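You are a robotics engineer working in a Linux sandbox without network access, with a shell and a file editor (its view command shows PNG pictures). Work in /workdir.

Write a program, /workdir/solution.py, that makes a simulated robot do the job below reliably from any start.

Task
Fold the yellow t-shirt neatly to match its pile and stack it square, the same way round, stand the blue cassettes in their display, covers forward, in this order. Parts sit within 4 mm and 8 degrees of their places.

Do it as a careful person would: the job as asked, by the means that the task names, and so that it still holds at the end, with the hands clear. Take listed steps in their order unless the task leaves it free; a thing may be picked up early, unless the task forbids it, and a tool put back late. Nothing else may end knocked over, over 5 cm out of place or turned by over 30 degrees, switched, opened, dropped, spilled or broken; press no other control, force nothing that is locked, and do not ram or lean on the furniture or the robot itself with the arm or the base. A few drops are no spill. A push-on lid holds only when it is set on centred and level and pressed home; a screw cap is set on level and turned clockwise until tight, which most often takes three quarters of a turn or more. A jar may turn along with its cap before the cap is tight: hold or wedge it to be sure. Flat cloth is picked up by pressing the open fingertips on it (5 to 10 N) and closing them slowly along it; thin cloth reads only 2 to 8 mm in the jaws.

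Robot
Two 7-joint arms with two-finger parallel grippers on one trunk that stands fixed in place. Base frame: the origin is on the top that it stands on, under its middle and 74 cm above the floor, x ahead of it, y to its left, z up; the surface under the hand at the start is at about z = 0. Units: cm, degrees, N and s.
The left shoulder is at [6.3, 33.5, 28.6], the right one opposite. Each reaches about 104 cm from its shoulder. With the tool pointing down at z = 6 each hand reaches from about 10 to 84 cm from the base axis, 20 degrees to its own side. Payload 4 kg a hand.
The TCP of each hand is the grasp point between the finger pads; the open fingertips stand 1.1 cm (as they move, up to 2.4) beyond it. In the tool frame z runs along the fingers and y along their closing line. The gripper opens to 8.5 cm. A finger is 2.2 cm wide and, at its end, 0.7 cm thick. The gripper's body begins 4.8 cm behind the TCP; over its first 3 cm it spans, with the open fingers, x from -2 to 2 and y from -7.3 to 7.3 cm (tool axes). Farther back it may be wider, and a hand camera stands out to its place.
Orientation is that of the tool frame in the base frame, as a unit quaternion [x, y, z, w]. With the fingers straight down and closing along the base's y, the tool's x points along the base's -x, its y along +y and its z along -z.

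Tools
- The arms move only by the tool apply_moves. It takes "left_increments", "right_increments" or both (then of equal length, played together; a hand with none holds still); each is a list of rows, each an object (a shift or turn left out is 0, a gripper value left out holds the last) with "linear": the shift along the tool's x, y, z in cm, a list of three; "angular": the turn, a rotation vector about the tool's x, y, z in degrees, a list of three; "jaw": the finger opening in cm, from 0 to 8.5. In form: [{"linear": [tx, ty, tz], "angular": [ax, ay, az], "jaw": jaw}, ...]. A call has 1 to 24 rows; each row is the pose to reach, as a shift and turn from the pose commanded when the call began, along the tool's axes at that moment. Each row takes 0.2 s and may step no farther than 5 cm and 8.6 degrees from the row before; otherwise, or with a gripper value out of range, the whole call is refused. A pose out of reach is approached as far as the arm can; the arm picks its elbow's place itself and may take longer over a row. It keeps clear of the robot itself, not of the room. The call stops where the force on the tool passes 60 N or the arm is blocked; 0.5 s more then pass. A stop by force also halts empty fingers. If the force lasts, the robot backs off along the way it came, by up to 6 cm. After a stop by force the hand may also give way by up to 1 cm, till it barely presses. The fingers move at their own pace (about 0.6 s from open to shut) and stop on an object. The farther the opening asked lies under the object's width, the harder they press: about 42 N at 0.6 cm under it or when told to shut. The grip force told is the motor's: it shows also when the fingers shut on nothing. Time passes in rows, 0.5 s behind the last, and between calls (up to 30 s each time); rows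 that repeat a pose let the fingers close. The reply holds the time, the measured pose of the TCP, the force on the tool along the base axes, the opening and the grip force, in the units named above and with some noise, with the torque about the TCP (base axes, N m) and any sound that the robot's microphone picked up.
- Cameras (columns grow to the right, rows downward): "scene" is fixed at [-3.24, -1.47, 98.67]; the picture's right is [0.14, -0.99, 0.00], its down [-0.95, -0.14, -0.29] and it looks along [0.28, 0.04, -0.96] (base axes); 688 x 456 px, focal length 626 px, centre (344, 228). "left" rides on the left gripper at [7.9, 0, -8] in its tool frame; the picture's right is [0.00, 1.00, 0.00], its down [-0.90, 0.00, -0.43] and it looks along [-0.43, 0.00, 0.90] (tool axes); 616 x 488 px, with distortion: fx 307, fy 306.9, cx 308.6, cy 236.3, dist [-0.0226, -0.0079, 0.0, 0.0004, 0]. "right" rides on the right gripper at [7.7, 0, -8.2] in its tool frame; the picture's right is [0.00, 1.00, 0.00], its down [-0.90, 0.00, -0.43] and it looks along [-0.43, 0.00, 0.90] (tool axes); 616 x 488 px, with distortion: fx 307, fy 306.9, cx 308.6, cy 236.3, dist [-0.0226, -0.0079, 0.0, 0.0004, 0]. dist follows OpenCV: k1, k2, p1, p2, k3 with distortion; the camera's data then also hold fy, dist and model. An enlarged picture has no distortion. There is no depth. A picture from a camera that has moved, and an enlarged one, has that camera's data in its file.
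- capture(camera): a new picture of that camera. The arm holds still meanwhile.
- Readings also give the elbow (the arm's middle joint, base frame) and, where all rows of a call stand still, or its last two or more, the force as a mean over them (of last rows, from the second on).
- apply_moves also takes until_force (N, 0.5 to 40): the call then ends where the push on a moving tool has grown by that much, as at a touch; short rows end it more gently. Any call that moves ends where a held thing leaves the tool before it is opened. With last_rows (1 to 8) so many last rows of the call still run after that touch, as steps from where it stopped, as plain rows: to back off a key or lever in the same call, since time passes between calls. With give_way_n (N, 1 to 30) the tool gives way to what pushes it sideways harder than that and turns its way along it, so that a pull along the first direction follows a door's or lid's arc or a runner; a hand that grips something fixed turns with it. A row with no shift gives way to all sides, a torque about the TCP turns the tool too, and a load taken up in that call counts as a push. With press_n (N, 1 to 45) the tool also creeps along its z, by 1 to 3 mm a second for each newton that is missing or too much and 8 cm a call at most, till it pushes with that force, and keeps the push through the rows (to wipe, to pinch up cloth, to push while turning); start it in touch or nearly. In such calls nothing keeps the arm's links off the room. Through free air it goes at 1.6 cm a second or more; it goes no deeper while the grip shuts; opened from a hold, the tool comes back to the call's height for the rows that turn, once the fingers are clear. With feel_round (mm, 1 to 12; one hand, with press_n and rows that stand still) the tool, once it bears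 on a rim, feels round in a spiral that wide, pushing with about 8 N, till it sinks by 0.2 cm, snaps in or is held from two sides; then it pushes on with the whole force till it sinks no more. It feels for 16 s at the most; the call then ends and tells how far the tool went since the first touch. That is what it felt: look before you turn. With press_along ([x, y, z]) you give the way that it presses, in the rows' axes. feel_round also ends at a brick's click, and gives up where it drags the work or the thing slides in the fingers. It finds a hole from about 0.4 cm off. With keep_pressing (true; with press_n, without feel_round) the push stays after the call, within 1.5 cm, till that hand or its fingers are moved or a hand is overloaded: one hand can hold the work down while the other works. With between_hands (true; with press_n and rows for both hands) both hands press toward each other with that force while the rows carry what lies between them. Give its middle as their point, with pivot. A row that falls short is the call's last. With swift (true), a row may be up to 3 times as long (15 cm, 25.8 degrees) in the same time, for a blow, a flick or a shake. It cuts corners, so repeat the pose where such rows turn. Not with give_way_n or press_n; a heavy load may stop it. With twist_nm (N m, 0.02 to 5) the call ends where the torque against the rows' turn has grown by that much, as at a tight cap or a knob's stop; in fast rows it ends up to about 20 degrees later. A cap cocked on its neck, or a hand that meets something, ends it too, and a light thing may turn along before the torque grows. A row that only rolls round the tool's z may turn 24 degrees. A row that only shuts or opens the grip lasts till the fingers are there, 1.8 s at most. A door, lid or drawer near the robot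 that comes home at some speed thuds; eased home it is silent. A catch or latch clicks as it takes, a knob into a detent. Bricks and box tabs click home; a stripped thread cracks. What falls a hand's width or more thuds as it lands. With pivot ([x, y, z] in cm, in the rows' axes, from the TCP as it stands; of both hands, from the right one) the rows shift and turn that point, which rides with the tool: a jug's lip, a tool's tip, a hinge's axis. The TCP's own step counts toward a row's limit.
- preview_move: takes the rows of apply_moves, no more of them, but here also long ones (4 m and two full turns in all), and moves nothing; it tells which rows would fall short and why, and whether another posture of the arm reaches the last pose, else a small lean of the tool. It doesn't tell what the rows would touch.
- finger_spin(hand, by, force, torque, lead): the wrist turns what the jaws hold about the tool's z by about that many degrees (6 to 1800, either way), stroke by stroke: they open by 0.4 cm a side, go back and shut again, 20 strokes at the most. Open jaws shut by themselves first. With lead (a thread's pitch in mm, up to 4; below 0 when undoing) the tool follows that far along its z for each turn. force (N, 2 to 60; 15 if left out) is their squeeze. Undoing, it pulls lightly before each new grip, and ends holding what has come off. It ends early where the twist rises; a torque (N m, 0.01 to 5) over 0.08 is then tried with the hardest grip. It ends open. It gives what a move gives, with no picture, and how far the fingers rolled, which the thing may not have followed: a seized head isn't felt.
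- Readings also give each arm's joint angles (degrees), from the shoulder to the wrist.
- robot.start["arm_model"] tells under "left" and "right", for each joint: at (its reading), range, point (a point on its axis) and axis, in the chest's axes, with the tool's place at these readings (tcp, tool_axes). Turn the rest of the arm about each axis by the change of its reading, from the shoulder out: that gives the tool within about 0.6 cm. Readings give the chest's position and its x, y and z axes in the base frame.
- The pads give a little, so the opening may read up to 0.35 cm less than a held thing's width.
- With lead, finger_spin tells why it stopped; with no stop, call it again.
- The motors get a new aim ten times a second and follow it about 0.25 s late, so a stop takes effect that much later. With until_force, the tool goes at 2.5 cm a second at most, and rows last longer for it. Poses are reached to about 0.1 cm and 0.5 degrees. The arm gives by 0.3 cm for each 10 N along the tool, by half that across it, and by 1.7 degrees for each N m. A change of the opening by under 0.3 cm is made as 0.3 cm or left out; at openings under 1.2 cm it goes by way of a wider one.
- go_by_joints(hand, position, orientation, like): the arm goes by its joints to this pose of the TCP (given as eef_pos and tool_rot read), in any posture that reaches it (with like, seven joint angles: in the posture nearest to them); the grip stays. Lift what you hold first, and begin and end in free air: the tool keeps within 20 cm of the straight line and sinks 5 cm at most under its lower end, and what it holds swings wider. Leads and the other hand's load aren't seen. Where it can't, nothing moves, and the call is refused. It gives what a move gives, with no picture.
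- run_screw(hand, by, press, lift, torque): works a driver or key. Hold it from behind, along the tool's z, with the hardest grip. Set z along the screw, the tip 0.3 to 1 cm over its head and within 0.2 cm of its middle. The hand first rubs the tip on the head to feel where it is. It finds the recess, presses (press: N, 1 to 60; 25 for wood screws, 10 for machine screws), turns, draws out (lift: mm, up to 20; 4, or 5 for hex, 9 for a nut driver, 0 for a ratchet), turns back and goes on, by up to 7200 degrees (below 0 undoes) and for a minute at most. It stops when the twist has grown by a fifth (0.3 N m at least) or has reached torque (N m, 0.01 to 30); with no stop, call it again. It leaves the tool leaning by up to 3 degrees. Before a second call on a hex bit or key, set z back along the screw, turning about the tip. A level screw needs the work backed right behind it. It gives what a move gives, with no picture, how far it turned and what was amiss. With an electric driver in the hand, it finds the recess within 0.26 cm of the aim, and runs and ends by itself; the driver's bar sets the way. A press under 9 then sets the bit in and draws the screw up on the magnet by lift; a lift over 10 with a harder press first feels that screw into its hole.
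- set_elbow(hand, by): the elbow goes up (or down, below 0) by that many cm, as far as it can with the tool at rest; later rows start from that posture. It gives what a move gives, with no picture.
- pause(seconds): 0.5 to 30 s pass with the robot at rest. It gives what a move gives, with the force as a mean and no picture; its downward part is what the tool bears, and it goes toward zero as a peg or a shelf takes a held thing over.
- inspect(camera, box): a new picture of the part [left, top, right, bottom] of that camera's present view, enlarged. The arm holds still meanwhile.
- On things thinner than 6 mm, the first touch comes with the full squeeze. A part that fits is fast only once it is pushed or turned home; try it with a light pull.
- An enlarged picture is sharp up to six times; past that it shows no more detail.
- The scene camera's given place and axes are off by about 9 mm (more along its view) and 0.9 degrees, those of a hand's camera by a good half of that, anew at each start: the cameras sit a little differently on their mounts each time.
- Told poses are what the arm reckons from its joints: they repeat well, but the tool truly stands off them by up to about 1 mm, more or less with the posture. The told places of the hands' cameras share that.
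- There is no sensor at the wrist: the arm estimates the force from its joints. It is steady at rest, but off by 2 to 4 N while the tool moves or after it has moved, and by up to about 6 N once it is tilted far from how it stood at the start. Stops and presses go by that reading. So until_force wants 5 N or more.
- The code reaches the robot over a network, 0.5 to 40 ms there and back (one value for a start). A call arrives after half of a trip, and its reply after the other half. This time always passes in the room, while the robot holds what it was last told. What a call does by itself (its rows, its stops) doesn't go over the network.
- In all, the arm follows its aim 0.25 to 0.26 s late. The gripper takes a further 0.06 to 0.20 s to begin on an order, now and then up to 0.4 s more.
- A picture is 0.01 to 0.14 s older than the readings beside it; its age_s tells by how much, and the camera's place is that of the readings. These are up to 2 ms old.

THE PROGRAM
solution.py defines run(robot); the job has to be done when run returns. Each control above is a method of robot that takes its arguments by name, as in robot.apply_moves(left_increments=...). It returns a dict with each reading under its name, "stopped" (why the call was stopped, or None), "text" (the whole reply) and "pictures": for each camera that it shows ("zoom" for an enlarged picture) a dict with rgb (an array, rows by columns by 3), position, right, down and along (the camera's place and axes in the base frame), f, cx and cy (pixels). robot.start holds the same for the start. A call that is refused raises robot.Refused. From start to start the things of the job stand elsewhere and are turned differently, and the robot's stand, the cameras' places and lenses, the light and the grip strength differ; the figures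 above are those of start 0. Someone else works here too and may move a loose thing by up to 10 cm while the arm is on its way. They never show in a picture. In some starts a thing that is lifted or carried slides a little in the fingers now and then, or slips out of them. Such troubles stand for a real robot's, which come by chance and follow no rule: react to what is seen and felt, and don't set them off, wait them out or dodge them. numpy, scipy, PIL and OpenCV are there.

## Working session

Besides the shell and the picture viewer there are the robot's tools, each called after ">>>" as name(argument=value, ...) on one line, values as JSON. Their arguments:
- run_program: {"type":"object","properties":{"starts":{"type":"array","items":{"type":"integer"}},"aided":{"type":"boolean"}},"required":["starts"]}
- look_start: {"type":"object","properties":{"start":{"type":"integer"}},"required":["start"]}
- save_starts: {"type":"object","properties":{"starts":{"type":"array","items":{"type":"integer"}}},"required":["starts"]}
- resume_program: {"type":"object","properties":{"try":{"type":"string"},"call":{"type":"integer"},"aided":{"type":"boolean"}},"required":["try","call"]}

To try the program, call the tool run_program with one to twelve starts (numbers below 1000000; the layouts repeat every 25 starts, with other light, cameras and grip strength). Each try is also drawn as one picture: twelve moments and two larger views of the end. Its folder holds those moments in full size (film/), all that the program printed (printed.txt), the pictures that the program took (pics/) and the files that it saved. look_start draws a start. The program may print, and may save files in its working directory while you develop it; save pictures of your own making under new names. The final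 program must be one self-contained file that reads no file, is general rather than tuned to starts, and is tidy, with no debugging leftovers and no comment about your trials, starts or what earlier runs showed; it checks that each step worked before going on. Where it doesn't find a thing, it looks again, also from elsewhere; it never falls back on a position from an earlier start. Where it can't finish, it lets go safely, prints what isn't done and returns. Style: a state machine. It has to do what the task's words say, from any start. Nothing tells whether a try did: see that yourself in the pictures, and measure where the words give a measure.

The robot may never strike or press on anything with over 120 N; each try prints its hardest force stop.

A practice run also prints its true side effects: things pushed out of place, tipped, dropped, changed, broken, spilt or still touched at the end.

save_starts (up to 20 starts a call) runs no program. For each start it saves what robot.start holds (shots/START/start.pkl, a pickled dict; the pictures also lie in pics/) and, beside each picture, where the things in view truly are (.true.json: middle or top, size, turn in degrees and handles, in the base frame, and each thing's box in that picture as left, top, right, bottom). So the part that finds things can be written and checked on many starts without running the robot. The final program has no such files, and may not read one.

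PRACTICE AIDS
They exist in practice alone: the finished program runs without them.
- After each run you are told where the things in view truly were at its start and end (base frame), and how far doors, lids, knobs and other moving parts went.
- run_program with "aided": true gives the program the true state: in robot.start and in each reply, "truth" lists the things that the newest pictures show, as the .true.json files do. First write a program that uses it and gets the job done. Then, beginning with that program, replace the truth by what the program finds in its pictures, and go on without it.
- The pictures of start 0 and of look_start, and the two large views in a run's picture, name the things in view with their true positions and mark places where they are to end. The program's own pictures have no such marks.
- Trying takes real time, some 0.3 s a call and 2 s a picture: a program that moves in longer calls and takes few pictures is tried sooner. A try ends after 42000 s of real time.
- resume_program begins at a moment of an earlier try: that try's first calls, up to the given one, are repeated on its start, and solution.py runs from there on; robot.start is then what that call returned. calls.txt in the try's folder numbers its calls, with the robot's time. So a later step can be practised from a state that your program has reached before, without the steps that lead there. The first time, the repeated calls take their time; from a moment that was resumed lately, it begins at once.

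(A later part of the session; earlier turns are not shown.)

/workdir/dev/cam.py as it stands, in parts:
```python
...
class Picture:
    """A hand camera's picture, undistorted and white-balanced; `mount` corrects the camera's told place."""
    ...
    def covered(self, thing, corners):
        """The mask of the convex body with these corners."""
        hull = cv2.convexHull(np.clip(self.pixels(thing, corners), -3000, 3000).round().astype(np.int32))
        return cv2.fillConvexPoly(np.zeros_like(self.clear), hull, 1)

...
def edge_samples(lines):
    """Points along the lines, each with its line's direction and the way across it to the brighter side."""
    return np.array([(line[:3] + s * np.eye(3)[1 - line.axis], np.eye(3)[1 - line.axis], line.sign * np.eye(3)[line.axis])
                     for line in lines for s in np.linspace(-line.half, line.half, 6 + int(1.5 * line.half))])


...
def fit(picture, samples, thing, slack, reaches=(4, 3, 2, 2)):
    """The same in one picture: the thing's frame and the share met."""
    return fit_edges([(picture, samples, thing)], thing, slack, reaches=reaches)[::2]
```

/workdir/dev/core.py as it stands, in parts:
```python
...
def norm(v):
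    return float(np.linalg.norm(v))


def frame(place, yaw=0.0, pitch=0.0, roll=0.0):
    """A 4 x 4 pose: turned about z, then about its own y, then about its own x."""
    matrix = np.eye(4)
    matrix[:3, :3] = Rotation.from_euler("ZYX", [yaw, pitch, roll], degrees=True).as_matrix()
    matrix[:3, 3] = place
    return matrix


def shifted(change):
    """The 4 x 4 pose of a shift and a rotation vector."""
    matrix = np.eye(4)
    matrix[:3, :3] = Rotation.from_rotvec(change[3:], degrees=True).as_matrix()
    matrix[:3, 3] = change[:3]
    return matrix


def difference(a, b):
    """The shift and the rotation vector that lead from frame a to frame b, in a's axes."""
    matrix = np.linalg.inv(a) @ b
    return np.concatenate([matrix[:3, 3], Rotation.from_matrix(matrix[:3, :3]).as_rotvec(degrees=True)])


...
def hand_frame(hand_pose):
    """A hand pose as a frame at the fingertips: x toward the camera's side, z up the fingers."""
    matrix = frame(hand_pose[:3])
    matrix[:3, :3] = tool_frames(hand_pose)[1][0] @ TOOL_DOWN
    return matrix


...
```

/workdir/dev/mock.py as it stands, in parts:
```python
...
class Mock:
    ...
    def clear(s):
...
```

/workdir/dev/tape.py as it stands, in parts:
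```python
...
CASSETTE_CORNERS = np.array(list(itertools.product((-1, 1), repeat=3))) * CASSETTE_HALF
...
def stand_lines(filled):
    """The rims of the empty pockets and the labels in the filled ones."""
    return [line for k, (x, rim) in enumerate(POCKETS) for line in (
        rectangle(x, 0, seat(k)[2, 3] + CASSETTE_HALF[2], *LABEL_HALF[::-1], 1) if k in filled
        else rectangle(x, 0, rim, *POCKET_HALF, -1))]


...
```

>>> run_program(starts=[12,13,14,15,16,17,18,19,20,21,22,23], aided=true)

```text
start 12: the program ran to its end; ended at 180 s after 154 calls; force stops 0; side effects: none; picture: runs/012_start12/film.png
truly, at the start (base frame, cm): yellow kids t-shirt middle [29.3, 20.9, 3.2], its own corners (two of the hem, then the upper outer ends) [[21.4, 20.5, 0.1], [28.6, 21.4, 0.1], [34.2, 11.1, 0.1], [23.8, 28.6, 0.1]], the middle of its top edge [37.7, 18.7, 0.5], 20% lying open; stepped cassette stand middle [24.5, -21.6, 4.4], turned 97.0 degrees; blue album cassette middle [42.2, -26.1, 4.4], turned -174.0 degrees; blue album cassette middle [41.6, -21.7, 4.4], turned -172.0 degrees; blue album cassette middle [41.1, -17.4, 4.4], turned -173.0 degrees; blue album cassette middle [40.6, -13.0, 4.4], turned -174.0 degrees; white tape board middle [31.7, -20.7, 0.5], turned 97.0 degrees
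truly, at the end (base frame, cm): yellow kids t-shirt middle [29.3, 20.9, 3.2], its own corners (two of the hem, then the upper outer ends) [[21.4, 20.5, 0.1], [28.6, 21.4, 0.1], [34.2, 11.1, 0.1], [23.8, 28.6, 0.1]], the middle of its top edge [37.7, 18.7, 0.5], 20% lying open; stepped cassette stand middle [24.4, -21.5, 4.4], turned 97.0 degrees; blue album cassette middle [42.2, -26.1, 4.4], turned -174.0 degrees; blue album cassette middle [41.6, -21.7, 4.4], turned -172.0 degrees; blue album cassette middle [30.6, -21.1, 12.0], turned 97.0 degrees; blue album cassette middle [30.6, -20.8, 5.0], turned 97.0 degrees; white tape board middle [31.6, -20.7, 0.5], turned 97.0 degrees; pink polishing cloth middle [13.8, -53.6, 1.8], its own corners [[14.8, -64.8, 0.1], [13.1, -55.4, 0.1], [4.9, -47.8, 0.1], [23.6, -52.1, 0.1]], 32% lying open
take_cassette: the fingers met something beside the cassette
take_cassette: the fingers met something beside the cassette
take_cassette: the fingers met something beside the cassette
insert_cassette: a hand fell short of its goal
drop_cassette: a hand fell short of its goal
Not done: the t-shirt is not stacked; the cassettes are not all in the display

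start 13: the program ran to its end; ended at 352 s after 347 calls; force stops 0; side effects: none; picture: runs/012_start13/film.png
truly, at the start (base frame, cm): yellow kids t-shirt middle [28.7, 19.1, 3.2], its own corners (two of the hem, then the upper outer ends) [[36.6, 19.5, 0.1], [29.4, 18.6, 0.1], [23.8, 28.9, 0.1], [34.2, 11.4, 0.1]], the middle of its top edge [20.3, 21.3, 0.5], 20% lying open; stepped cassette stand middle [22.4, -19.2, 4.4], turned 95.0 degrees; blue album cassette middle [39.9, -24.4, 4.4], turned -176.0 degrees; blue album cassette middle [39.5, -20.1, 4.4], turned -174.0 degrees; blue album cassette middle [39.2, -15.7, 4.4], turned -175.0 degrees; blue album cassette middle [38.8, -11.3, 4.4], turned -176.0 degrees; white tape board middle [29.6, -18.7, 0.5], turned 95.0 degrees
truly, at the end (base frame, cm): yellow kids t-shirt middle [28.7, 19.1, 3.2], its own corners (two of the hem, then the upper outer ends) [[36.6, 19.5, 0.1], [29.4, 18.6, 0.1], [23.8, 28.9, 0.1], [34.2, 11.4, 0.1]], the middle of its top edge [20.3, 21.3, 0.5], 20% lying open; stepped cassette stand middle [22.3, -19.2, 4.4], turned 94.0 degrees; blue album cassette middle [39.9, -24.5, 4.4], turned -176.0 degrees; blue album cassette middle [39.5, -20.1, 4.4], turned -174.0 degrees; blue album cassette middle [39.2, -15.7, 4.4], turned -175.0 degrees; blue album cassette middle [28.5, -18.8, 5.0], turned 94.0 degrees; pink polishing cloth middle [13.8, -53.6, 1.8], its own corners [[14.8, -64.8, 0.1], [13.1, -55.4, 0.1], [4.8, -47.8, 0.1], [23.6, -52.1, 0.1]], 32% lying open; white tape board middle [29.6, -18.7, 0.5], turned 95.0 degrees
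take_cassette: the cassette is no longer there
take_cassette: the cassette is no longer there
take_cassette: the cassette is no longer there
take_cassette: the cassette is no longer there
take_cassette: the cassette is no longer there
take_cassette: the cassette is no longer there
take_cassette: the cassette is no longer there
take_cassette: the cassette is no longer there
take_cassette: the cassette is no longer there
take_cassette: the cassette is no longer there
take_cassette: the cassette is no longer there
Not done: the t-shirt is not stacked; the cassettes are not all in the display

start 14: the program ran to its end; ended at 509 s after 483 calls; force stops 0; side effects: none; picture: runs/012_start14/film.png
truly, at the start (base frame, cm): yellow kids t-shirt middle [29.3, 20.9, 3.2], its own corners (two of the hem, then the upper outer ends) [[21.4, 20.5, 0.1], [28.6, 21.4, 0.1], [34.2, 11.1, 0.1], [23.8, 28.6, 0.1]], the middle of its top edge [37.7, 18.7, 0.5], 20% lying open; stepped cassette stand middle [24.6, -19.1, 4.4], turned 88.0 degrees; blue album cassette middle [41.4, -26.2, 4.4], turned 177.0 degrees; blue album cassette middle [41.5, -21.8, 4.4], turned 179.0 degrees; blue album cassette middle [41.6, -17.4, 4.4], turned 178.0 degrees; blue album cassette middle [41.8, -13.0, 4.4], turned 177.0 degrees; white tape board middle [31.8, -19.3, 0.5], turned 88.0 degrees; pink polishing cloth middle [13.8, -53.6, 1.8], its own corners [[14.8, -64.8, 0.1], [13.1, -55.4, 0.1], [4.8, -47.8, 0.1], [23.6, -52.1, 0.1]], 32% lying open
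truly, at the end (base frame, cm): yellow kids t-shirt middle [29.3, 20.9, 3.2], its own corners (two of the hem, then the upper outer ends) [[21.4, 20.5, 0.1], [28.6, 21.4, 0.1], [34.2, 11.1, 0.1], [23.8, 28.6, 0.1]], the middle of its top edge [37.7, 18.7, 0.5], 20% lying open; stepped cassette stand middle [23.9, -18.9, 4.4], turned 88.0 degrees; blue album cassette middle [30.1, -19.2, 5.0], turned 87.0 degrees; blue album cassette middle [45.0, -21.9, 4.4], turned 178.0 degrees; blue album cassette middle [45.2, -17.5, 4.4], turned 178.0 degrees; blue album cassette middle [36.0, -19.0, 1.8], turned 88.0 degrees; pink polishing cloth middle [13.8, -53.6, 1.8], its own corners [[14.8, -64.8, 0.1], [13.1, -55.4, 0.1], [4.8, -47.8, 0.1], [23.6, -52.1, 0.1]], 32% lying open; white tape board middle [31.8, -19.3, 0.5], turned 88.0 degrees
insert_cassette: stopped in row 3 (left hand): the held thing left the tool; the commanded pose is now the measured one
insert_cassette: the cassette is not rightly in the fingers
insert_cassette: the cassette is not rightly in the fingers
insert_cassette: stopped in row 3 (left hand): the held thing left the tool; the commanded pose is now the measured one
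insert_cassette: the cassette is not rightly in the fingers
insert_cassette: the cassette is not rightly in the fingers
insert_cassette: the cassette is not rightly in the fingers
insert_cassette: the cassette is not rightly in the fingers
insert_cassette: the cassette is not rightly in the fingers
Not done: the t-shirt is not stacked; the cassettes are not all in the display

start 15: the program ran to its end; ended at 796 s after 775 calls; force stops 0; side effects: none; picture: runs/012_start15/film.png
truly, at the start (base frame, cm): yellow kids t-shirt middle [28.7, 19.1, 3.2], its own corners (two of the hem, then the upper outer ends) [[36.6, 19.5, 0.1], [29.4, 18.6, 0.1], [23.8, 28.9, 0.1], [34.2, 11.4, 0.1]], the middle of its top edge [20.3, 21.3, 0.5], 20% lying open; stepped cassette stand middle [24.4, -21.9, 4.4], turned 98.0 degrees; blue album cassette middle [42.1, -26.2, 4.4], turned -173.0 degrees; blue album cassette middle [41.5, -21.9, 4.4], turned -171.0 degrees; blue album cassette middle [40.9, -17.5, 4.4], turned -172.0 degrees; blue album cassette middle [40.3, -13.2, 4.4], turned -173.0 degrees; white tape board middle [31.5, -21.0, 0.5], turned 98.0 degrees
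truly, at the end (base frame, cm): yellow kids t-shirt middle [28.7, 19.1, 3.2], its own corners (two of the hem, then the upper outer ends) [[36.6, 19.5, 0.1], [29.4, 18.6, 0.1], [23.8, 28.9, 0.1], [34.2, 11.4, 0.1]], the middle of its top edge [20.3, 21.3, 0.5], 20% lying open; stepped cassette stand middle [23.9, -21.9, 4.4], turned 94.0 degrees; blue album cassette middle [42.1, -26.3, 4.4], turned -173.0 degrees; blue album cassette middle [41.5, -21.9, 4.4], turned -171.0 degrees; blue album cassette middle [40.9, -17.6, 4.4], turned -172.0 degrees; blue album cassette middle [30.2, -21.6, 5.0], turned 94.0 degrees; pink polishing cloth middle [13.8, -53.6, 1.8], its own corners [[14.8, -64.8, 0.1], [13.1, -55.4, 0.1], [4.9, -47.8, 0.1], [23.6, -52.1, 0.1]], 32% lying open; white tape board middle [31.5, -21.0, 0.5], turned 98.0 degrees
insert_cassette: the cassette does not go into its pocket
insert_cassette: the cassette does not go into its pocket
insert_cassette: the cassette does not go into its pocket
insert_cassette: the cassette does not go into its pocket
insert_cassette: the cassette does not go into its pocket
insert_cassette: the cassette does not go into its pocket
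insert_cassette: the cassette does not go into its pocket
insert_cassette: the cassette does not go into its pocket
Not done: the t-shirt is not stacked; the cassettes are not all in the display

start 16: the program ran to its end; ended at 32 s after 13 calls; force stops 0; side effects: none; picture: runs/012_start16/film.png
truly, at the start (base frame, cm): yellow kids t-shirt middle [29.3, 20.9, 3.2], its own corners (two of the hem, then the upper outer ends) [[21.4, 20.5, 0.1], [28.6, 21.4, 0.1], [34.2, 11.1, 0.1], [23.8, 28.6, 0.1]], the middle of its top edge [37.7, 18.7, 0.5], 20% lying open; stepped cassette stand middle [22.4, -23.2, 4.4], turned 99.0 degrees; blue album cassette middle [40.2, -27.1, 4.4], turned -172.0 degrees; blue album cassette middle [39.5, -22.8, 4.4], turned -170.0 degrees; blue album cassette middle [38.8, -18.4, 4.4], turned -171.0 degrees; blue album cassette middle [38.2, -14.1, 4.4], turned -172.0 degrees; white tape board middle [29.5, -22.1, 0.5], turned 99.0 degrees
truly, at the end (base frame, cm): yellow kids t-shirt middle [29.3, 20.9, 3.2], its own corners (two of the hem, then the upper outer ends) [[21.4, 20.5, 0.1], [28.6, 21.4, 0.1], [34.2, 11.1, 0.1], [23.8, 28.6, 0.1]], the middle of its top edge [37.7, 18.7, 0.5], 20% lying open; stepped cassette stand middle [22.4, -23.2, 4.4], turned 99.0 degrees; blue album cassette middle [40.2, -27.1, 4.4], turned -172.0 degrees; blue album cassette middle [39.5, -22.8, 4.4], turned -170.0 degrees; blue album cassette middle [38.8, -18.4, 4.4], turned -171.0 degrees; blue album cassette middle [38.2, -14.1, 4.4], turned -172.0 degrees; white tape board middle [29.5, -22.1, 0.5], turned 99.0 degrees; pink polishing cloth middle [13.8, -53.6, 1.8], its own corners [[14.8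, -64.8, 0.1], [13.1, -55.4, 0.1], [4.8, -47.8, 0.1], [23.6, -52.1, 0.1]], 32% lying open; care kit leaflet middle [-19.5, -42.0, 23.5], turned 90.0 degrees
prepare: a hand fell short of its goal
drop_cassette: a hand fell short of its goal
Not done: the t-shirt is not stacked; the cassettes are not all in the display

start 17: the program ran to its end; ended at 449 s after 407 calls; force stops 0; side effects: none; picture: runs/012_start17/film.png
truly, at the start (base frame, cm): yellow kids t-shirt middle [28.7, 19.1, 3.2], its own corners (two of the hem, then the upper outer ends) [[36.6, 19.5, 0.1], [29.4, 18.6, 0.1], [23.8, 28.9, 0.1], [34.2, 11.4, 0.1]], the middle of its top edge [20.3, 21.3, 0.5], 20% lying open; stepped cassette stand middle [22.4, -20.7, 4.4], turned 91.0 degrees; blue album cassette middle [39.4, -27.1, 4.4], turned 180.0 degrees; blue album cassette middle [39.4, -22.7, 4.4], turned -178.0 degrees; blue album cassette middle [39.3, -18.3, 4.4], turned -179.0 degrees; blue album cassette middle [39.3, -13.9, 4.4], turned 180.0 degrees; white tape board middle [29.6, -20.6, 0.5], turned 91.0 degrees
truly, at the end (base frame, cm): yellow kids t-shirt middle [28.7, 19.1, 3.2], its own corners (two of the hem, then the upper outer ends) [[36.6, 19.5, 0.1], [29.4, 18.6, 0.1], [23.8, 28.9, 0.1], [34.2, 11.4, 0.1]], the middle of its top edge [20.3, 21.3, 0.5], 20% lying open; stepped cassette stand middle [22.1, -20.6, 4.4], turned 91.0 degrees; blue album cassette middle [39.4, -27.1, 4.4], turned 180.0 degrees; blue album cassette middle [33.1, -20.8, 3.0], turned 91.0 degrees; blue album cassette middle [42.1, -18.3, 4.4], turned -176.0 degrees; blue album cassette middle [28.4, -20.5, 5.0], turned 90.0 degrees; pink polishing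 cloth middle [13.8, -53.6, 1.8], its own corners [[14.8, -64.8, 0.1], [13.1, -55.4, 0.1], [4.8, -47.8, 0.1], [23.6, -52.1, 0.1]], 32% lying open; white tape board middle [29.6, -20.6, 0.5], turned 91.0 degrees
take_cassette: the cassette is no longer there
insert_cassette: stopped in row 6 (left hand): the held thing left the tool; the commanded pose is now the measured one
take_cassette: the cassette is no longer there
insert_cassette: stopped in row 3 (left hand): the held thing left the tool; the commanded pose is now the measured one
take_cassette: the cassette is no longer there
take_cassette: the cassette is no longer there
take_cassette: the cassette is no longer there
take_cassette: the cassette is no longer there
take_cassette: the fingers met something beside the cassette
take_cassette: the fingers met something beside the cassette
insert_cassette: the cassette does not go into its pocket
take_cassette: the cassette is no longer there
take_cassette: the cassette is no longer there
take_cassette: the cassette is no longer there
take_cassette: the cassette is no longer there
insert_cassette: the cassette does not go into its pocket
Not done: the t-shirt is not stacked; the cassettes are not all in the display

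start 18: the program ran to its end; ended at 33 s after 13 calls; force stops 0; side effects: none; picture: runs/012_start18/film.png
truly, at the start (base frame, cm): yellow kids t-shirt middle [28.7, 19.1, 3.2], its own corners (two of the hem, then the upper outer ends) [[36.6, 19.5, 0.1], [29.4, 18.6, 0.1], [23.8, 28.9, 0.1], [34.2, 11.4, 0.1]], the middle of its top edge [20.3, 21.3, 0.5], 20% lying open; stepped cassette stand middle [23.3, -21.4, 4.4], turned 95.0 degrees; blue album cassette middle [40.8, -26.4, 4.4], turned -176.0 degrees; blue album cassette middle [40.4, -22.0, 4.4], turned -174.0 degrees; blue album cassette middle [40.0, -17.7, 4.4], turned -175.0 degrees; blue album cassette middle [39.7, -13.3, 4.4], turned -176.0 degrees; white tape board middle [30.5, -20.7, 0.5], turned 95.0 degrees
truly, at the end (base frame, cm): yellow kids t-shirt middle [28.7, 19.1, 3.2], its own corners (two of the hem, then the upper outer ends) [[36.6, 19.5, 0.1], [29.4, 18.6, 0.1], [23.8, 28.9, 0.1], [34.2, 11.4, 0.1]], the middle of its top edge [20.3, 21.3, 0.5], 20% lying open; stepped cassette stand middle [23.3, -21.4, 4.4], turned 95.0 degrees; blue album cassette middle [40.8, -26.4, 4.4], turned -176.0 degrees; blue album cassette middle [40.4, -22.0, 4.4], turned -174.0 degrees; blue album cassette middle [40.0, -17.7, 4.4], turned -175.0 degrees; blue album cassette middle [39.7, -13.3, 4.4], turned -176.0 degrees; white tape board middle [30.5, -20.7, 0.5], turned 95.0 degrees; care kit leaflet middle [-19.5, -42.0, 23.5], turned 90.0 degrees; pink polishing cloth middle [13.8, -53.6, 1.8], its own corners [[14.8, -64.8, 0.1], [13.1, -55.4, 0.1], [4.8, -47.8, 0.1], [23.6, -52.1, 0.1]], 32% lying open
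prepare: a hand fell short of its goal
drop_cassette: a hand fell short of its goal
Not done: the t-shirt is not stacked; the cassettes are not all in the display

start 19: the program ran to its end; ended at 655 s after 632 calls; force stops 0; side effects: none; picture: runs/012_start19/film.png
truly, at the start (base frame, cm): yellow kids t-shirt middle [29.3, 20.9, 3.2], its own corners (two of the hem, then the upper outer ends) [[21.4, 20.5, 0.1], [28.6, 21.4, 0.1], [34.2, 11.1, 0.1], [23.8, 28.6, 0.1]], the middle of its top edge [37.7, 18.7, 0.5], 20% lying open; stepped cassette stand middle [24.6, -18.9, 4.4], turned 92.0 degrees; blue album cassette middle [41.9, -24.8, 4.4], turned -179.0 degrees; blue album cassette middle [41.7, -20.4, 4.4], turned -177.0 degrees; blue album cassette middle [41.5, -16.0, 4.4], turned -178.0 degrees; blue album cassette middle [41.4, -11.6, 4.4], turned -179.0 degrees; white tape board middle [31.8, -18.6, 0.5], turned 92.0 degrees
truly, at the end (base frame, cm): yellow kids t-shirt middle [29.3, 20.9, 3.2], its own corners (two of the hem, then the upper outer ends) [[21.4, 20.5, 0.1], [28.6, 21.4, 0.1], [34.2, 11.1, 0.1], [23.8, 28.6, 0.1]], the middle of its top edge [37.7, 18.7, 0.5], 20% lying open; stepped cassette stand middle [17.5, -17.5, 4.4], turned 70.0 degrees; blue album cassette middle [42.0, -25.3, 4.4], turned -173.0 degrees; blue album cassette middle [42.5, -20.8, 4.4], turned -172.0 degrees; blue album cassette middle [23.4, -19.6, 5.0], turned 70.0 degrees; blue album cassette middle [33.3, -19.4, 1.8], turned -93.0 degrees; pink polishing cloth middle [13.8, -53.6, 1.8], its own corners [[14.8, -64.8, 0.1], [13.1, -55.4, 0.1], [4.8, -47.8, 0.1], [23.6, -52.1, 0.1]], 32% lying open; white tape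 board middle [31.8, -18.6, 0.5], turned 92.0 degrees
take_cassette: the cassette is no longer there
insert_cassette: the cassette does not go into its pocket
insert_cassette: stopped in row 3 (left hand): the held thing left the tool; the commanded pose is now the measured one
insert_cassette: the cassette does not go into its pocket
insert_cassette: the cassette is not rightly in the fingers
insert_cassette: stopped in row 6 (left hand): the held thing left the tool; the commanded pose is now the measured one
take_cassette: a hand fell short of its goal
take_cassette: the cassette is no longer there
insert_cassette: the cassette does not go into its pocket
insert_cassette: the cassette does not go into its pocket
insert_cassette: stopped in row 3 (left hand): the held thing left the tool; the commanded pose is now the measured one
Not done: the t-shirt is not stacked; the cassettes are not all in the display

start 20: the program ran to its end; ended at 641 s after 643 calls; force stops 0; side effects: none; picture: runs/012_start20/film.png
truly, at the start (base frame, cm): yellow kids t-shirt middle [29.3, 20.9, 3.2], its own corners (two of the hem, then the upper outer ends) [[21.4, 20.5, 0.1], [28.6, 21.4, 0.1], [34.2, 11.1, 0.1], [23.8, 28.6, 0.1]], the middle of its top edge [37.7, 18.7, 0.5], 20% lying open; stepped cassette stand middle [22.6, -18.9, 4.4], turned 84.0 degrees; blue album cassette middle [38.9, -27.1, 4.4], turned 173.0 degrees; blue album cassette middle [39.3, -22.7, 4.4], turned 175.0 degrees; blue album cassette middle [39.7, -18.3, 4.4], turned 174.0 degrees; blue album cassette middle [40.1, -14.0, 4.4], turned 173.0 degrees; white tape board middle [29.8, -19.6, 0.5], turned 84.0 degrees
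truly, at the end (base frame, cm): yellow kids t-shirt middle [29.3, 20.9, 3.2], its own corners (two of the hem, then the upper outer ends) [[21.4, 20.5, 0.1], [28.6, 21.4, 0.1], [34.2, 11.1, 0.1], [23.8, 28.6, 0.1]], the middle of its top edge [37.7, 18.7, 0.5], 20% lying open; stepped cassette stand middle [22.2, -18.8, 4.4], turned 84.0 degrees; blue album cassette middle [38.9, -27.1, 4.4], turned 173.0 degrees; blue album cassette middle [39.3, -22.7, 4.4], turned 175.0 degrees; blue album cassette middle [39.7, -18.4, 4.4], turned 174.0 degrees; blue album cassette middle [28.4, -19.5, 5.0], turned 84.0 degrees; pink polishing cloth middle [13.8, -53.6, 1.8], its own corners [[14.8, -64.8, 0.1], [13.1, -55.4, 0.1], [4.8, -47.8, 0.1], [23.6, -52.1, 0.1]], 32% lying open; white tape board middle [29.8, -19.6, 0.5], turned 84.0 degrees
Not done: the t-shirt is not stacked; the cassettes are not all in the display

start 21: the program crashed; ended at 32 s after 13 calls; force stops 0; side effects: none; picture: runs/012_start21/film.png
truly, at the start (base frame, cm): yellow kids t-shirt middle [29.3, 20.9, 3.2], its own corners (two of the hem, then the upper outer ends) [[21.4, 20.5, 0.1], [28.6, 21.4, 0.1], [34.2, 11.1, 0.1], [23.8, 28.6, 0.1]], the middle of its top edge [37.7, 18.7, 0.5], 20% lying open; stepped cassette stand middle [22.4, -22.2, 4.4], turned 97.0 degrees; blue album cassette middle [40.1, -26.8, 4.4], turned -174.0 degrees; blue album cassette middle [39.6, -22.4, 4.4], turned -172.0 degrees; blue album cassette middle [39.1, -18.0, 4.4], turned -173.0 degrees; blue album cassette middle [38.5, -13.7, 4.4], turned -174.0 degrees; white tape board middle [29.6, -21.4, 0.5], turned 97.0 degrees
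truly, at the end (base frame, cm): yellow kids t-shirt middle [29.3, 20.9, 3.2], its own corners (two of the hem, then the upper outer ends) [[21.4, 20.5, 0.1], [28.6, 21.4, 0.1], [34.2, 11.1, 0.1], [23.8, 28.6, 0.1]], the middle of its top edge [37.7, 18.7, 0.5], 20% lying open; stepped cassette stand middle [22.4, -22.2, 4.4], turned 97.0 degrees; blue album cassette middle [40.1, -26.8, 4.4], turned -174.0 degrees; blue album cassette middle [39.6, -22.4, 4.4], turned -172.0 degrees; blue album cassette middle [39.1, -18.0, 4.4], turned -173.0 degrees; blue album cassette middle [38.5, -13.7, 4.4], turned -174.0 degrees; white tape board middle [29.6, -21.4, 0.5], turned 97.0 degrees; care kit leaflet middle [-19.5, -42.0, 23.5], turned 90.0 degrees; pink polishing cloth middle [13.8, -53.6, 1.8], its own corners [[14.8, -64.8, 0.1], [13.1, -55.4, 0.1], [4.8, -47.8, 0.1], [23.6, -52.1, 0.1]], 32% lying open
prepare: a hand fell short of its goal
Traceback (most recent call last):
  File "solution.py", line 721, in run
    Job(robot).run()
    ~~~~~~~~~~~~~~^^
  File "solution.py", line 497, in run
    state = state()
  File "solution.py", line 603, in survey_cassettes
    picture = self.locate_stand()
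  File "solution.py", line 588, in locate_stand
    for x, y in [self.stand[:2, 3] + 8 * self.stand[:2, 0]] + STAND_VIEWS:
                 ~~~~~~~~~~^^^^^^^
TypeError: 'NoneType' object is not subscriptable

start 22: the program ran to its end; ended at 655 s after 443 calls; force stops 0; side effects: none; picture: runs/012_start22/film.png
truly, at the start (base frame, cm): yellow kids t-shirt middle [29.3, 20.9, 3.2], its own corners (two of the hem, then the upper outer ends) [[21.4, 20.5, 0.1], [28.6, 21.4, 0.1], [34.2, 11.1, 0.1], [23.8, 28.6, 0.1]], the middle of its top edge [37.7, 18.7, 0.5], 20% lying open; stepped cassette stand middle [22.8, -19.5, 4.4], turned 88.0 degrees; blue album cassette middle [39.5, -26.7, 4.4], turned 177.0 degrees; blue album cassette middle [39.7, -22.3, 4.4], turned 179.0 degrees; blue album cassette middle [39.8, -17.9, 4.4], turned 178.0 degrees; blue album cassette middle [39.9, -13.5, 4.4], turned 177.0 degrees; white tape board middle [30.0, -19.8, 0.5], turned 88.0 degrees; pink polishing cloth middle [13.8, -53.6, 1.8], its own corners [[14.8, -64.8, 0.1], [13.1, -55.4, 0.1], [4.8, -47.8, 0.1], [23.6, -52.1, 0.1]], 32% lying open
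truly, at the end (base frame, cm): yellow kids t-shirt middle [29.3, 20.9, 3.2], its own corners (two of the hem, then the upper outer ends) [[21.4, 20.5, 0.1], [28.6, 21.4, 0.1], [34.2, 11.1, 0.1], [23.8, 28.6, 0.1]], the middle of its top edge [37.7, 18.7, 0.5], 20% lying open; stepped cassette stand middle [13.9, -15.6, 4.4], turned -17.0 degrees; blue album cassette middle [33.6, 8.0, 10.5], turned 2.0 degrees; blue album cassette middle [39.7, -22.3, 4.4], turned 179.0 degrees; blue album cassette middle [34.1, 7.8, 3.5], turned -178.0 degrees; blue album cassette middle [12.0, -21.6, 5.0], turned 163.0 degrees; pink polishing cloth middle [13.8, -53.6, 1.8], its own corners [[14.8, -64.8, 0.1], [13.1, -55.4, 0.1], [4.8, -47.8, 0.1], [23.6, -52.1, 0.1]], 32% lying open; white tape board middle [29.9, -19.8, 0.5], turned 88.0 degrees
insert_cassette: the cassette is not rightly in the fingers
insert_cassette: the cassette is not rightly in the fingers
take_cassette: the fingers met something beside the cassette
insert_cassette: the cassette is not rightly in the fingers
insert_cassette: the cassette is not rightly in the fingers
insert_cassette: the display is not to be seen
take_cassette: the fingers did not shut on the cassette
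survey_cassettes: the display is not to be seen
survey_cassettes: the display is not to be seen
insert_cassette: the display is not to be seen
take_cassette: the cassette is no longer there
take_cassette: the cassette is no longer there
survey_cassettes: the display is not to be seen
survey_cassettes: the display is not to be seen
take_cassette: the cassette is no longer there
take_cassette: the cassette is no longer there
survey_cassettes: the display is not to be seen
take_cassette: the cassette is no longer there
take_cassette: the cassette is no longer there
take_cassette: the cassette is no longer there
survey_cassettes: the display is not to be seen
take_cassette: the cassette is no longer there
take_cassette: the cassette is no longer there
take_cassette: the cassette is no longer there
Not done: the t-shirt is not stacked; the cassettes are not all in the display

start 23: the program ran to its end; ended at 443 s after 400 calls; force stops 0; side effects: none; picture: runs/012_start23/film.png
truly, at the start (base frame, cm): yellow kids t-shirt middle [28.7, 19.1, 3.2], its own corners (two of the hem, then the upper outer ends) [[36.6, 19.5, 0.1], [29.4, 18.6, 0.1], [23.8, 28.9, 0.1], [34.2, 11.4, 0.1]], the middle of its top edge [20.3, 21.3, 0.5], 20% lying open; stepped cassette stand middle [20.9, -19.9, 4.4], turned 88.0 degrees; blue album cassette middle [37.6, -27.1, 4.4], turned 177.0 degrees; blue album cassette middle [37.8, -22.7, 4.4], turned 179.0 degrees; blue album cassette middle [37.9, -18.3, 4.4], turned 178.0 degrees; blue album cassette middle [38.1, -13.9, 4.4], turned 177.0 degrees; white tape board middle [28.1, -20.2, 0.5], turned 88.0 degrees
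truly, at the end (base frame, cm): yellow kids t-shirt middle [28.7, 19.1, 3.2], its own corners (two of the hem, then the upper outer ends) [[36.6, 19.5, 0.1], [29.4, 18.6, 0.1], [23.8, 28.9, 0.1], [34.2, 11.4, 0.1]], the middle of its top edge [20.3, 21.3, 0.5], 20% lying open; stepped cassette stand middle [20.7, -19.8, 4.4], turned 88.0 degrees; blue album cassette middle [37.6, -27.1, 4.4], turned 177.0 degrees; blue album cassette middle [37.8, -22.7, 4.4], turned 179.0 degrees; blue album cassette middle [27.2, -20.4, 12.0], turned 88.0 degrees; blue album cassette middle [26.9, -20.1, 5.0], turned 88.0 degrees; pink polishing cloth middle [13.8, -53.6, 1.8], its own corners [[14.8, -64.8, 0.1], [13.1, -55.4, 0.1], [4.8, -47.8, 0.1], [23.6, -52.1, 0.1]], 32% lying open; white tape board middle [28.1, -20.2, 0.5], turned 88.0 degrees
take_cassette: the cassette is no longer there
take_cassette: the cassette is no longer there
take_cassette: the cassette is no longer there
take_cassette: the fingers met something beside the cassette
take_cassette: the fingers met something beside the cassette
take_cassette: the fingers met something beside the cassette
take_cassette: the fingers met something beside the cassette
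take_cassette: the fingers met something beside the cassette
insert_cassette: the cassette is not rightly in the fingers
take_cassette: the cassette is no longer there
take_cassette: the cassette is no longer there
Not done: the t-shirt is not stacked; the cassettes are not all in the display
```

```bash
cd /workdir/runs; tail -n 12 012_start16/log.txt | cut -c1-420; echo; sed -n 1,75p 012_start20/log.txt | cut -c1-200
```

```text
  . t 21.8 real 69 l [31.5, -23.4, 15.8, -180.2, -18.5, 0.0] w8.53  
  pic 02_prepare
  . t 22.8 real 74 l [31.5, -23.4, 16.0, -180.0, -18.4, -0.0] w8.53  
  . t 25.7 real 84 l [23.2, -16.9, 15.2, -89.8, -0.1, -7.9] w8.53  
  pic 03_prepare
  . t 26.6 real 89 l [23.2, -16.9, 16.0, -90.1, -0.2, -7.8] w8.53  
  . t 29.1 real 98 l [16.1, -21.9, 17.9, -20.9, 15.0, -1.6] w8.53  EARLY left hand out of reach, approached as far as the arm can: row 10 (row 10: the arm would meet the other arm; short by 0.8 cm and 6.0 degrees)
TROUBLE a hand fell short of its goal
STATE drop_cassette
  . t 30.7 real 104 l [16.1, -21.9, 17.9, -20.9, 15.0, -1.6] w2.75  
  . t 31.6 real 108 l [15.3, -21.7, 20.9, -20.9, 15.1, -1.7] w2.75  EARLY left hand out of reach, approached as far as the arm can: row 2 (row 2: the arm would meet the other arm; short by 2.0 cm and 0.0 degrees)
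TROUBLE a hand fell short of its goal

STATE prepare
  . t 18.5 real 65 l [30.1, -12.7, 28.6, -90.1, -0.2, -7.8] w8.51  
  pic 01_prepare
  . t 21.8 real 77 l [31.1, -18.8, 15.8, -180.3, -18.3, 0.1] w8.51  
  pic 02_prepare
  . t 22.8 real 83 l [31.0, -18.8, 16.0, -180.1, -18.2, -0.1] w8.51  
  . t 25.8 real 93 l [22.7, -12.4, 15.2, -89.8, 0.1, -8.2] w8.51  
  pic 03_prepare
  . t 26.8 real 98 l [22.7, -12.4, 16.0, -90.0, -0.0, -8.1] w8.51  
  . t 29.8 real 108 l [13.4, -18.8, 18.5, 0.1, 20.0, -0.2] w8.51  
  pic 04_prepare
  . t 31.8 real 117 l [17.3, -14.3, 12.5, -40.2, 9.8, -8.7] w8.51  
  pic 05_prepare
calibrated 5 0.9819354838709677 [-0.05  0.19 -0.87  0.12  0.07  0.39] [ 22.58 -18.9    0.     0.     0.    -5.83]
STATE survey_cassettes
  . t 32.9 real 123 l [17.4, -14.3, 16.1, -40.2, 9.8, -8.7] w8.51  
  . t 34.9 real 128 l [30.6, -13.3, 28.6, -90.2, -0.4, -8.0] w8.51  
  pic 06_survey_cassettes
stand 1.0 [ 0.03 -0.01  0.    0.    0.   -0.02]
spine False 0.72 False [   0.02    0.01   -4.56    0.97   -0.   -179.74]
spine False 0.47 False [ -1.1    0.16   0.94  -0.34 -11.85   2.59]
spine False 0.58 False [-0.98 -0.88  0.83 -0.04 -3.58  1.  ]
spine False 0.31 False [   1.      0.69   -0.89    2.18   -0.04 -179.34]
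survey [] [array([ 39.93, -14.14,   4.95,   0.  ,   0.  ,  -6.44]), array([ 39.5 , -18.43,   4.93,   0.  ,   0.  ,  -5.67]), array([ 38.9 , -27.21,   4.24,   0.  ,   0.  ,  -6.82]), array([ 39.32, -22
STATE take_cassette
  . t 38.6 real 144 l [40.0, -14.1, 11.9, -6.3, -0.1, 0.0] w3.36  
  pic 07_take_cassette
spine True 1.0 True [ 0.13  0.22 -0.66 -0.01  0.4  -0.35]
  . t 39.5 real 150 l [40.1, -14.1, 8.8, -6.5, -0.5, -0.2] w3.36  
  . t 41.6 real 157 l [40.1, -14.0, 4.9, -7.0, -0.6, -0.1] w3.36  
  . t 43.2 real 165 l [40.1, -14.0, 5.0, -7.0, -0.6, -0.1] w1.73  
STATE insert_cassette
  . t 46.4 real 178 l [24.7, -19.1, 13.3, -96.0, -0.0, -0.0] w1.73  
  pic 08_insert_cassette
spine True 1.0 True [ 0.02 -0.01  0.59 -0.   -0.26 -0.28]
held [ 0.05  0.04 -0.62  0.14 -0.42 -0.08]
stand 0.96 [-0.    0.01 -0.    0.    0.   -0.13]
  . t 47.7 real 187 l [28.9, -19.5, 8.4, -95.9, -0.2, 0.4] w1.73  
  pic 09_insert_cassette
spine True 1.0 True [-0.01 -0.02  0.51  0.   -0.01  0.06]
held [ 0.04  0.03 -0.61  0.14 -0.44 -0.02]
  . t 48.6 real 192 l [28.8, -19.6, 7.8, -95.9, -0.2, 0.4] w1.73  
lag [-0.05 -0.02  0.02  0.02  0.13  0.02] off [-0.06 -0.09  2.18  0.04 -0.13 -0.03]
  . t 49.8 real 198 l [28.8, -19.6, 7.2, -95.9, -0.4, 0.4] w1.73 stopped in row 4 (left hand): the force on the tool changed by as much as was asked; the c EARLY
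down [-0.07 -0.11  1.56  0.04 -0.29 -0.02]
  . t 51.1 real 204 l [24.7, -19.0, 13.1, -95.8, 0.2, 0.5] w1.68  
  pic 10_insert_cassette
spine True 1.0 True [-0.01 -0.01  0.51  0.   -0.21 -0.14]
held [ 0.03  0.01 -0.6   0.14 -0.65 -0.16]
stand 0.97 [-0.01  0.   -0.02  0.    0.   -0.08]
  . t 52.4 real 213 l [28.9, -19.5, 8.4, -95.8, 0.3, 0.6] w1.68  
  pic 11_insert_cassette
spine True 1.0 True [ 0.02  0.    0.5   0.   -0.1   0.02]
held [ 0.05  0.01 -0.6   0.14 -0.75 -0.14]
  . t 53.3 real 219 l [28.9, -19.5, 7.7, -95.8, -0.0, 0.9] w1.68  
lag [-0.06 -0.03 -0.03 -0.06 -0.34  0.11] off [0.02 0.07 2.08 0.08 0.02 0.13]
  . t 55.5 real 231 l [28.9, -19.6, 5.6, -95.8, -0.0, 0.9] w1.68 stopped in row 8 (left hand): the force on the tool changed by as much as was asked; the c EARLY
down [ 0.01 -0.03 -0.01  0.08  0.02  0.13]
STATE drop_cassette
  . t 56.7 real 236 l [28.9, -19.6, 5.6, -95.8, -0.0, 0.9] w2.83  
  . t 57.7 real 239 l [28.9, -19.6, 10.7, -95.8, 0.0, 0.8] w2.83  
STATE survey_cassettes
  . t 58.7 real 243 l [28.9, -19.6, 16.0, -95.8, 0.0, 0.8] w2.83  
  . t 60.1 real 246 l [30.5, -13.3, 28.6, -90.2, -0.1, -8.2] w8.51  
  pic 12_survey_cassettes
stand 0.96 [-0.02  0.    0.03  0.    0.   -0.  ]
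spine False 1.0 True [ 0.52  0.03 -0.23 -0.02 -9.47  0.54]
spine False 0.47 False [ -1.15   0.06   0.71  -0.39 -13.29   2.98]
spine False 0.75 False [   3.87   -5.57  -11.77   -0.6     0.   -179.94]
spine False 0.31 False [   0.4     0.82   -0.54   -0.46    0.   -179.93]
survey [] [array([ 28.82, -20.08,   5.27,  -7.94,  -7.11, -95.28])]
STATE take_cassette
  . t 61.8 real 251 l [28.9, -18.9, 12.2, -95.7, -0.8, -9.4] w3.4  
  pic 13_take_cassette
spine True 1.0 True [-0.62  0.01 -0.31 -0.03 10.15 -0.52]
```

```bash
cd /workdir/runs; grep -h -A1 "^lag" 012_start15/log.txt | grep lag | head -8; grep -h "^down" 012_start15/log.txt | head -8;  grep -h "^held\|^stand" 012_start15/log.txt | head -12; echo; for s in 14 22; do grep -B4 -m1 "not rightly" 012_start$s/log.txt | cut -c1-200; done; grep -h calibrated 012_start*/log.txt; grep -B4 -m1 "no longer" 012_start13/log.txt | cut -c1-200
```

```text
lag [-0.01 -0.01  0.1   0.31  0.05 -0.16] off [-0.05 -0.02  2.16  0.27 -0.06  0.24]
lag [-0.08 -0.03  0.   -0.06 -0.12  0.05] off [-0.08 -0.04  2.2   0.04  0.12 -0.03]
lag [-0.05 -0.08  0.1   0.31  0.16  0.07] off [-0.11  0.02  2.21  0.23 -0.27  0.12]
lag [ 0.02  0.03 -0.03  0.19  0.11 -0.5 ] off [-0.01  0.13  2.04 -0.2  -0.08  0.05]
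lag [ 0.02  0.05 -0.08 -0.34 -0.15 -0.06] off [-0.05  0.08  2.08 -0.14  0.16  0.02]
lag [-0.07 -0.07  0.05 -0.    0.33 -0.1 ] off [-0.01 -0.02  2.12 -0.05  0.16  0.14]
lag [ 0.03 -0.01 -0.09 -0.27  0.29 -0.18] off [0.   0.03 2.06 0.24 0.29 0.02]
lag [ 0.03 -0.08 -0.03 -0.1   0.39 -0.23] off [-0.02 -0.06  2.19  0.02  0.19  0.13]
down [-0.04  0.01  0.02  0.27 -0.06  0.24]
down [-0.04 -0.13  1.57  0.04  0.2  -0.11]
down [-0.07 -0.05  1.58  0.23 -0.07 -0.35]
down [ 0.04  0.04  0.01 -0.2   0.01 -0.19]
down [ 0.01  0.07 -0.05 -0.14  0.16  0.02]
down [-0.   -0.    1.51 -0.21  0.26 -0.26]
down [ 0.08 -0.07  1.45  0.15  0.46 -0.14]
down [ 0.02 -0.11  1.52 -0.07  0.37 -0.19]
stand 1.0 [ 0.05  0.04 -0.07  0.    0.   -0.1 ]
held [ 0.02  0.01 -0.55 -0.48 -0.54 -1.1 ]
stand 0.96 [ 0.01  0.01 -0.05  0.    0.   -0.26]
held [ 0.    0.04 -0.54 -0.48 -0.46 -1.01]
stand 0.98 [-0.02 -0.06 -0.11  0.    0.   -0.08]
held [ 0.02  0.04 -0.59  0.17 -0.47 -0.69]
stand 0.96 [ 0.02  0.06 -0.03  0.    0.    0.03]
held [ 0.05  0.03 -0.58  0.17 -0.45 -0.72]
held [ 0.06  0.05 -0.58  0.18 -1.13 -1.08]
stand 0.97 [-0.01 -0.02 -0.02  0.    0.   -0.01]
held [ 0.03  0.06 -0.6   0.18 -1.01 -1.02]
held [ 0.07  0.06 -0.57  0.17 -1.29 -1.  ]

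stand 0.96 [-0.03 -0.02 -0.01  0.    0.   -0.  ]
  . t 198.2 real 829 l [30.6, -19.0, 8.2, -92.0, 0.7, 8.8] w1.68  
  pic 51_insert_cassette
spine True 1.0 False [-0.21 -0.    0.44 -0.   -1.07  0.08]
TROUBLE the cassette is not rightly in the fingers
stand 0.96 [ 0.18 -0.06 -0.06  0.    0.   -0.16]
  . t 53.8 real 218 l [29.2, -20.0, 8.8, 87.8, -0.1, 0.1] w1.69  
  pic 10_insert_cassette
spine True 0.67 True [-0.03 -0.04  0.5  -0.    0.05  0.04]
TROUBLE the cassette is not rightly in the fingers
calibrated 5 0.967741935483871 [ 0.22 -0.63  0.86  0.21 -0.19  0.47] [ 24.42 -21.62   0.     0.     0.     6.56]
calibrated 5 0.892328398384926 [0.32 0.19 0.77 0.67 0.58 0.47] [ 22.33 -19.25   0.     0.     0.     4.22]
calibrated 5 0.9470899470899471 [-0.06  0.19  0.33 -0.4  -0.35  0.49] [ 24.53 -19.17   0.     0.     0.    -1.84]
calibrated 5 0.9676165803108808 [ 0.25 -0.14 -0.52  0.52 -0.59  1.13] [ 24.37 -21.91   0.     0.     0.     6.47]
calibrated 5 0.9706275033377837 [ 0.88  0.12 -0.16  0.08 -0.09  0.65] [ 22.43 -20.87   0.     0.     0.     0.07]
calibrated 5 0.9714656290531777 [-0.19 -0.61 -0.76  0.35 -0.37  1.15] [ 24.61 -18.88   0.     0.     0.     1.25]
calibrated 5 0.9819354838709677 [-0.05  0.19 -0.87  0.12  0.07  0.39] [ 22.58 -18.9    0.     0.     0.    -5.83]
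calibrated 5 0.9515072083879423 [ 0.25 -0.04  0.02  0.49 -0.27  1.84] [ 22.71 -19.57   0.     0.     0.    -3.92]
calibrated 5 0.9884615384615385 [-0.54  0.01 -1.06  0.04  0.28  0.18] [ 20.86 -19.97   0.     0.     0.    -2.22]
STATE take_cassette
  . t 57.0 real 234 l [28.8, -20.4, 14.3, -87.0, -0.8, 21.1] w3.36  
  pic 11_take_cassette
spine True 0.58 True [-0.5  -0.14  0.18  0.11 16.3   0.81]
TROUBLE the cassette is no longer there
```

```bash
cd /workdir/runs; python3 - <<'E'
import re,glob,numpy as np
rows=[]
for f in sorted(glob.glob('012_start*/log.txt')):
    L=[l for l in open(f) if l.startswith(('lag','down'))]
    for a,b in zip(L[::2],L[1::2]):
        v=[np.array(x.split(),float) for x in re.findall(r'\[(.*?)\]',a+b)]
        rows.append((f[9:11],*v))
np.set_printoptions(precision=2,suppress=True,linewidth=200)
print(len(rows)); 
print('lag sd',np.std([r[1] for r in rows],0),'off sd',np.std([r[2] for r in rows],0),'off mean',np.mean([r[2] for r in rows],0),'down-off',np.std([r[3]-r[2] for r in rows],0),np.mean([r[3]-r[2] for r in rows],0))
import collections
c=collections.defaultdict(list)
for r in rows: c[r[0]].append('%.1f'%r[3][2])
for k in c: print(k,' '.join(c[k]))
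E
```

```text
283
lag sd [0.06 0.06 0.06 0.21 0.18 0.21] off sd [0.05 0.06 0.11 0.18 0.17 0.2 ] off mean [-0.03 -0.    2.14  0.   -0.02  0.03] down-off [0.04 0.07 0.73 0.1  0.13 0.19] [ 0.02 -0.04 -1.21 -0.    0.03 -0.12]
12 -0.0 1.5 -0.0 0.0 -0.0 -0.0
13 0.1 0.1 0.0 0.0 1.6 0.0 0.1 0.0 0.1 0.0 1.6 1.7 -0.0 0.1 0.1 0.0
14 0.9 0.0 0.7 -0.0 2.8 2.9 0.3 0.0 0.0 -0.0 0.7 -0.0 1.0 0.0 0.7 -0.0 0.7 1.4 0.0 -0.0 0.0 0.8 -0.0 0.0 0.8 -0.0
15 0.0 1.6 1.6 0.0 -0.1 1.5 1.4 1.5 1.6 0.0 1.6 1.6 1.5 1.6 1.6 1.6 1.6 1.6 1.6 1.6 1.4 1.5 0.0 1.5 1.6 1.6 1.5 1.5 1.5 -0.1 1.5 -0.0 1.6 1.6 1.6 1.6 1.6 1.5 1.6 1.6 1.6 1.7 1.6 1.6 -0.0 1.5 1.6 1.5 1.6 1.5 0.0 1.5 1.5 1.6 1.5 1.6 1.6 1.6 0.0 -0.0 1.6 1.5 -0.1 1.4 -0.1 -0.1 1.5 1.6 1.6 1.6 1.5 1.6 1.5 1.6 1.6 0.0 0.0
17 0.1 0.0 1.5 0.0 1.5 1.6 1.4 1.6 1.4 1.5 1.6 1.5 1.6 -0.1 1.5 -0.0 0.0 1.5 1.5 1.5 1.6 1.5 1.7 1.6 -0.0 1.5 -0.0
19 1.5 1.6 1.6 1.5 1.6 1.6 -0.0 1.5 1.6 1.5 1.5 1.6 1.5 -0.0 1.6 1.6 1.6 1.5 -0.0 1.6 0.1 1.5 0.1 -0.0 -0.0 -0.0 -0.0 1.5 1.6 1.5 0.1 0.7 1.6 1.5 -0.1 1.5 1.6 1.5 1.6 1.6 1.6 1.6 1.5 1.6 1.5 1.5 1.5 -0.0 1.6 1.5 1.6 -0.0
20 1.6 -0.0 1.6 1.6 1.5 -0.0 1.5 -0.0 1.5 0.7 -0.0 0.1 1.5 0.2 1.5 1.5 -0.0 0.7 0.0 1.5 -0.0 1.5 -0.0 -0.0 1.5 1.6 -0.0 1.0 -0.0 -0.0 1.4 -0.0 0.7 1.6 1.6 0.0 0.0 -0.0 0.7 1.1 1.6 -0.0 1.4 1.6 1.6 1.5 -0.0 -0.0 1.9 -0.1 1.5 1.5 0.0 1.4 1.4 1.5 0.0
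22 1.9
23 1.5 -0.1 0.0 1.4 -0.0 -0.0 -0.0 1.5 1.5 -0.0 1.5 1.6 -0.0 0.0 0.0 0.8 0.0 1.4 -0.0 -0.0 0.2
```

```bash
cd /workdir/dev; cat > lib2.py <<'E'
import pickle,time,glob,re,sys
def note(*a): pass
exec(''.join(open('/workdir/dev/'+f).read() for f in ('core.py','cam.py','tape.py')))
np.set_printoptions(precision=2,suppress=True,linewidth=190)
def load(f):
    d,tr,mount,hands=pickle.load(open(f,'rb')); return Picture(d,mount),tr,hand_frame(hands['left'])
def true_stand(tr):
    st=[t for t in tr if 'stand' in t['name']]
    return frame([*st[0]['centre'][:2],0],st[0]['yaw']-90) if st else None
E
cat > t12.py <<'E'
exec(open('/workdir/dev/lib2.py').read())
for s in (12,13,15,17,19,20,23):
    log=open(f'../runs/012_start{s}/log.txt').read(); o=[]
    for m in re.finditer(r'pic (\d+_insert_cassette)\nspine[^\n]*\nheld \[(.*?)\]\nstand[^\n]*\n[^\n]*\n  pic (\d+_insert_cassette)\nspine[^\n]*\nheld \[(.*?)\]\n[^\n]*\nlag \[(.*?)\] off \[(.*?)\]\n[^\n]*\ndown \[(.*?)\]',log):
        p,tr,H=load(f'../runs/012_start{s}/{m[1]}.pkl'); held=H@shifted(np.array(m[2].split(),float)); S0=true_stand(tr)
        c=min([t for t in tr if 'album' in t['name']],key=lambda t:norm(t['centre']-held[:3,3]))
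        p.clear[p.covered(held,CASSETTE_CORNERS*[1.03,1.15,1])>0]=0
        S,met=fit(p,edge_samples(stand_lines([])),S0,[.5,.5,.03,0,0,1],(5,3,2,2))
        eh=S0[:3,:3].T@(held[:3,3]-c['centre']); es=difference(S0,S)
        o.append(np.r_[eh,es[[0,1,5]],eh[:2]-es[:2],difference(H,held)[[1,3,4,5]],float(m[7].split()[2])<.5])
        if len(o)>15: break
    print(s,len(o),'held',np.mean(o,0)[:3],'stand',np.mean(o,0)[3:6],'rel',np.mean(o,0)[6:8],np.std(o,0)[6:8],'inhand y,roll,pitch,yaw',np.mean(o,0)[8:12],np.std(o,0)[8:12],'ok %.2f'%np.mean(o,0)[12])
E
python3 t12.py
```

```text
12 6 held [-0.04 -0.04 -0.01] stand [-0.08 -0.05 -0.48] rel [0.04 0.02] [0.03 0.03] inhand y,roll,pitch,yaw [ 0.05  0.02 -0.23 -0.18] [0.01 0.13 0.7  0.08] ok 0.83
13 16 held [0.   0.05 0.04] stand [-0.03  0.03 -0.51] rel [0.04 0.02] [0.03 0.05] inhand y,roll,pitch,yaw [ 0.02  0.04 -0.11 -0.11] [0.02 0.17 0.41 0.18] ok 0.81
15 16 held [ 0.09  0.08 -0.  ] stand [ 0.04  0.05 -1.25] rel [0.05 0.03] [0.03 0.04] inhand y,roll,pitch,yaw [ 0.05  0.13 -1.56 -0.99] [0.02 0.2  1.36 0.17] ok 0.25
17 16 held [ 0.2  -0.1  -0.03] stand [ 0.12 -0.13 -0.99] rel [0.08 0.03] [0.04 0.08] inhand y,roll,pitch,yaw [ 0.14 -0.01 -0.02 -0.45] [0.02 0.1  0.75 0.17] ok 0.31
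19 16 held [ 0.17  0.04 -0.03] stand [ 0.09  0.07 -1.1 ] rel [ 0.07 -0.03] [0.04 0.08] inhand y,roll,pitch,yaw [ 0.17 -0.01 -1.12 -0.93] [0.02 0.14 1.22 0.17] ok 0.12
20 16 held [ 0.05  0.02 -0.01] stand [-0.   -0.03 -0.4 ] rel [0.05 0.05] [0.04 0.05] inhand y,roll,pitch,yaw [ 0.03  0.04 -1.25 -0.2 ] [0.01 0.22 2.31 0.1 ] ok 0.38
23 16 held [ 0.08 -0.03 -0.01] stand [ 0.03 -0.07 -0.59] rel [0.05 0.04] [0.05 0.06] inhand y,roll,pitch,yaw [ 0.06 -0.17 -1.3  -0.15] [0.03 0.19 1.27 0.11] ok 0.56
```

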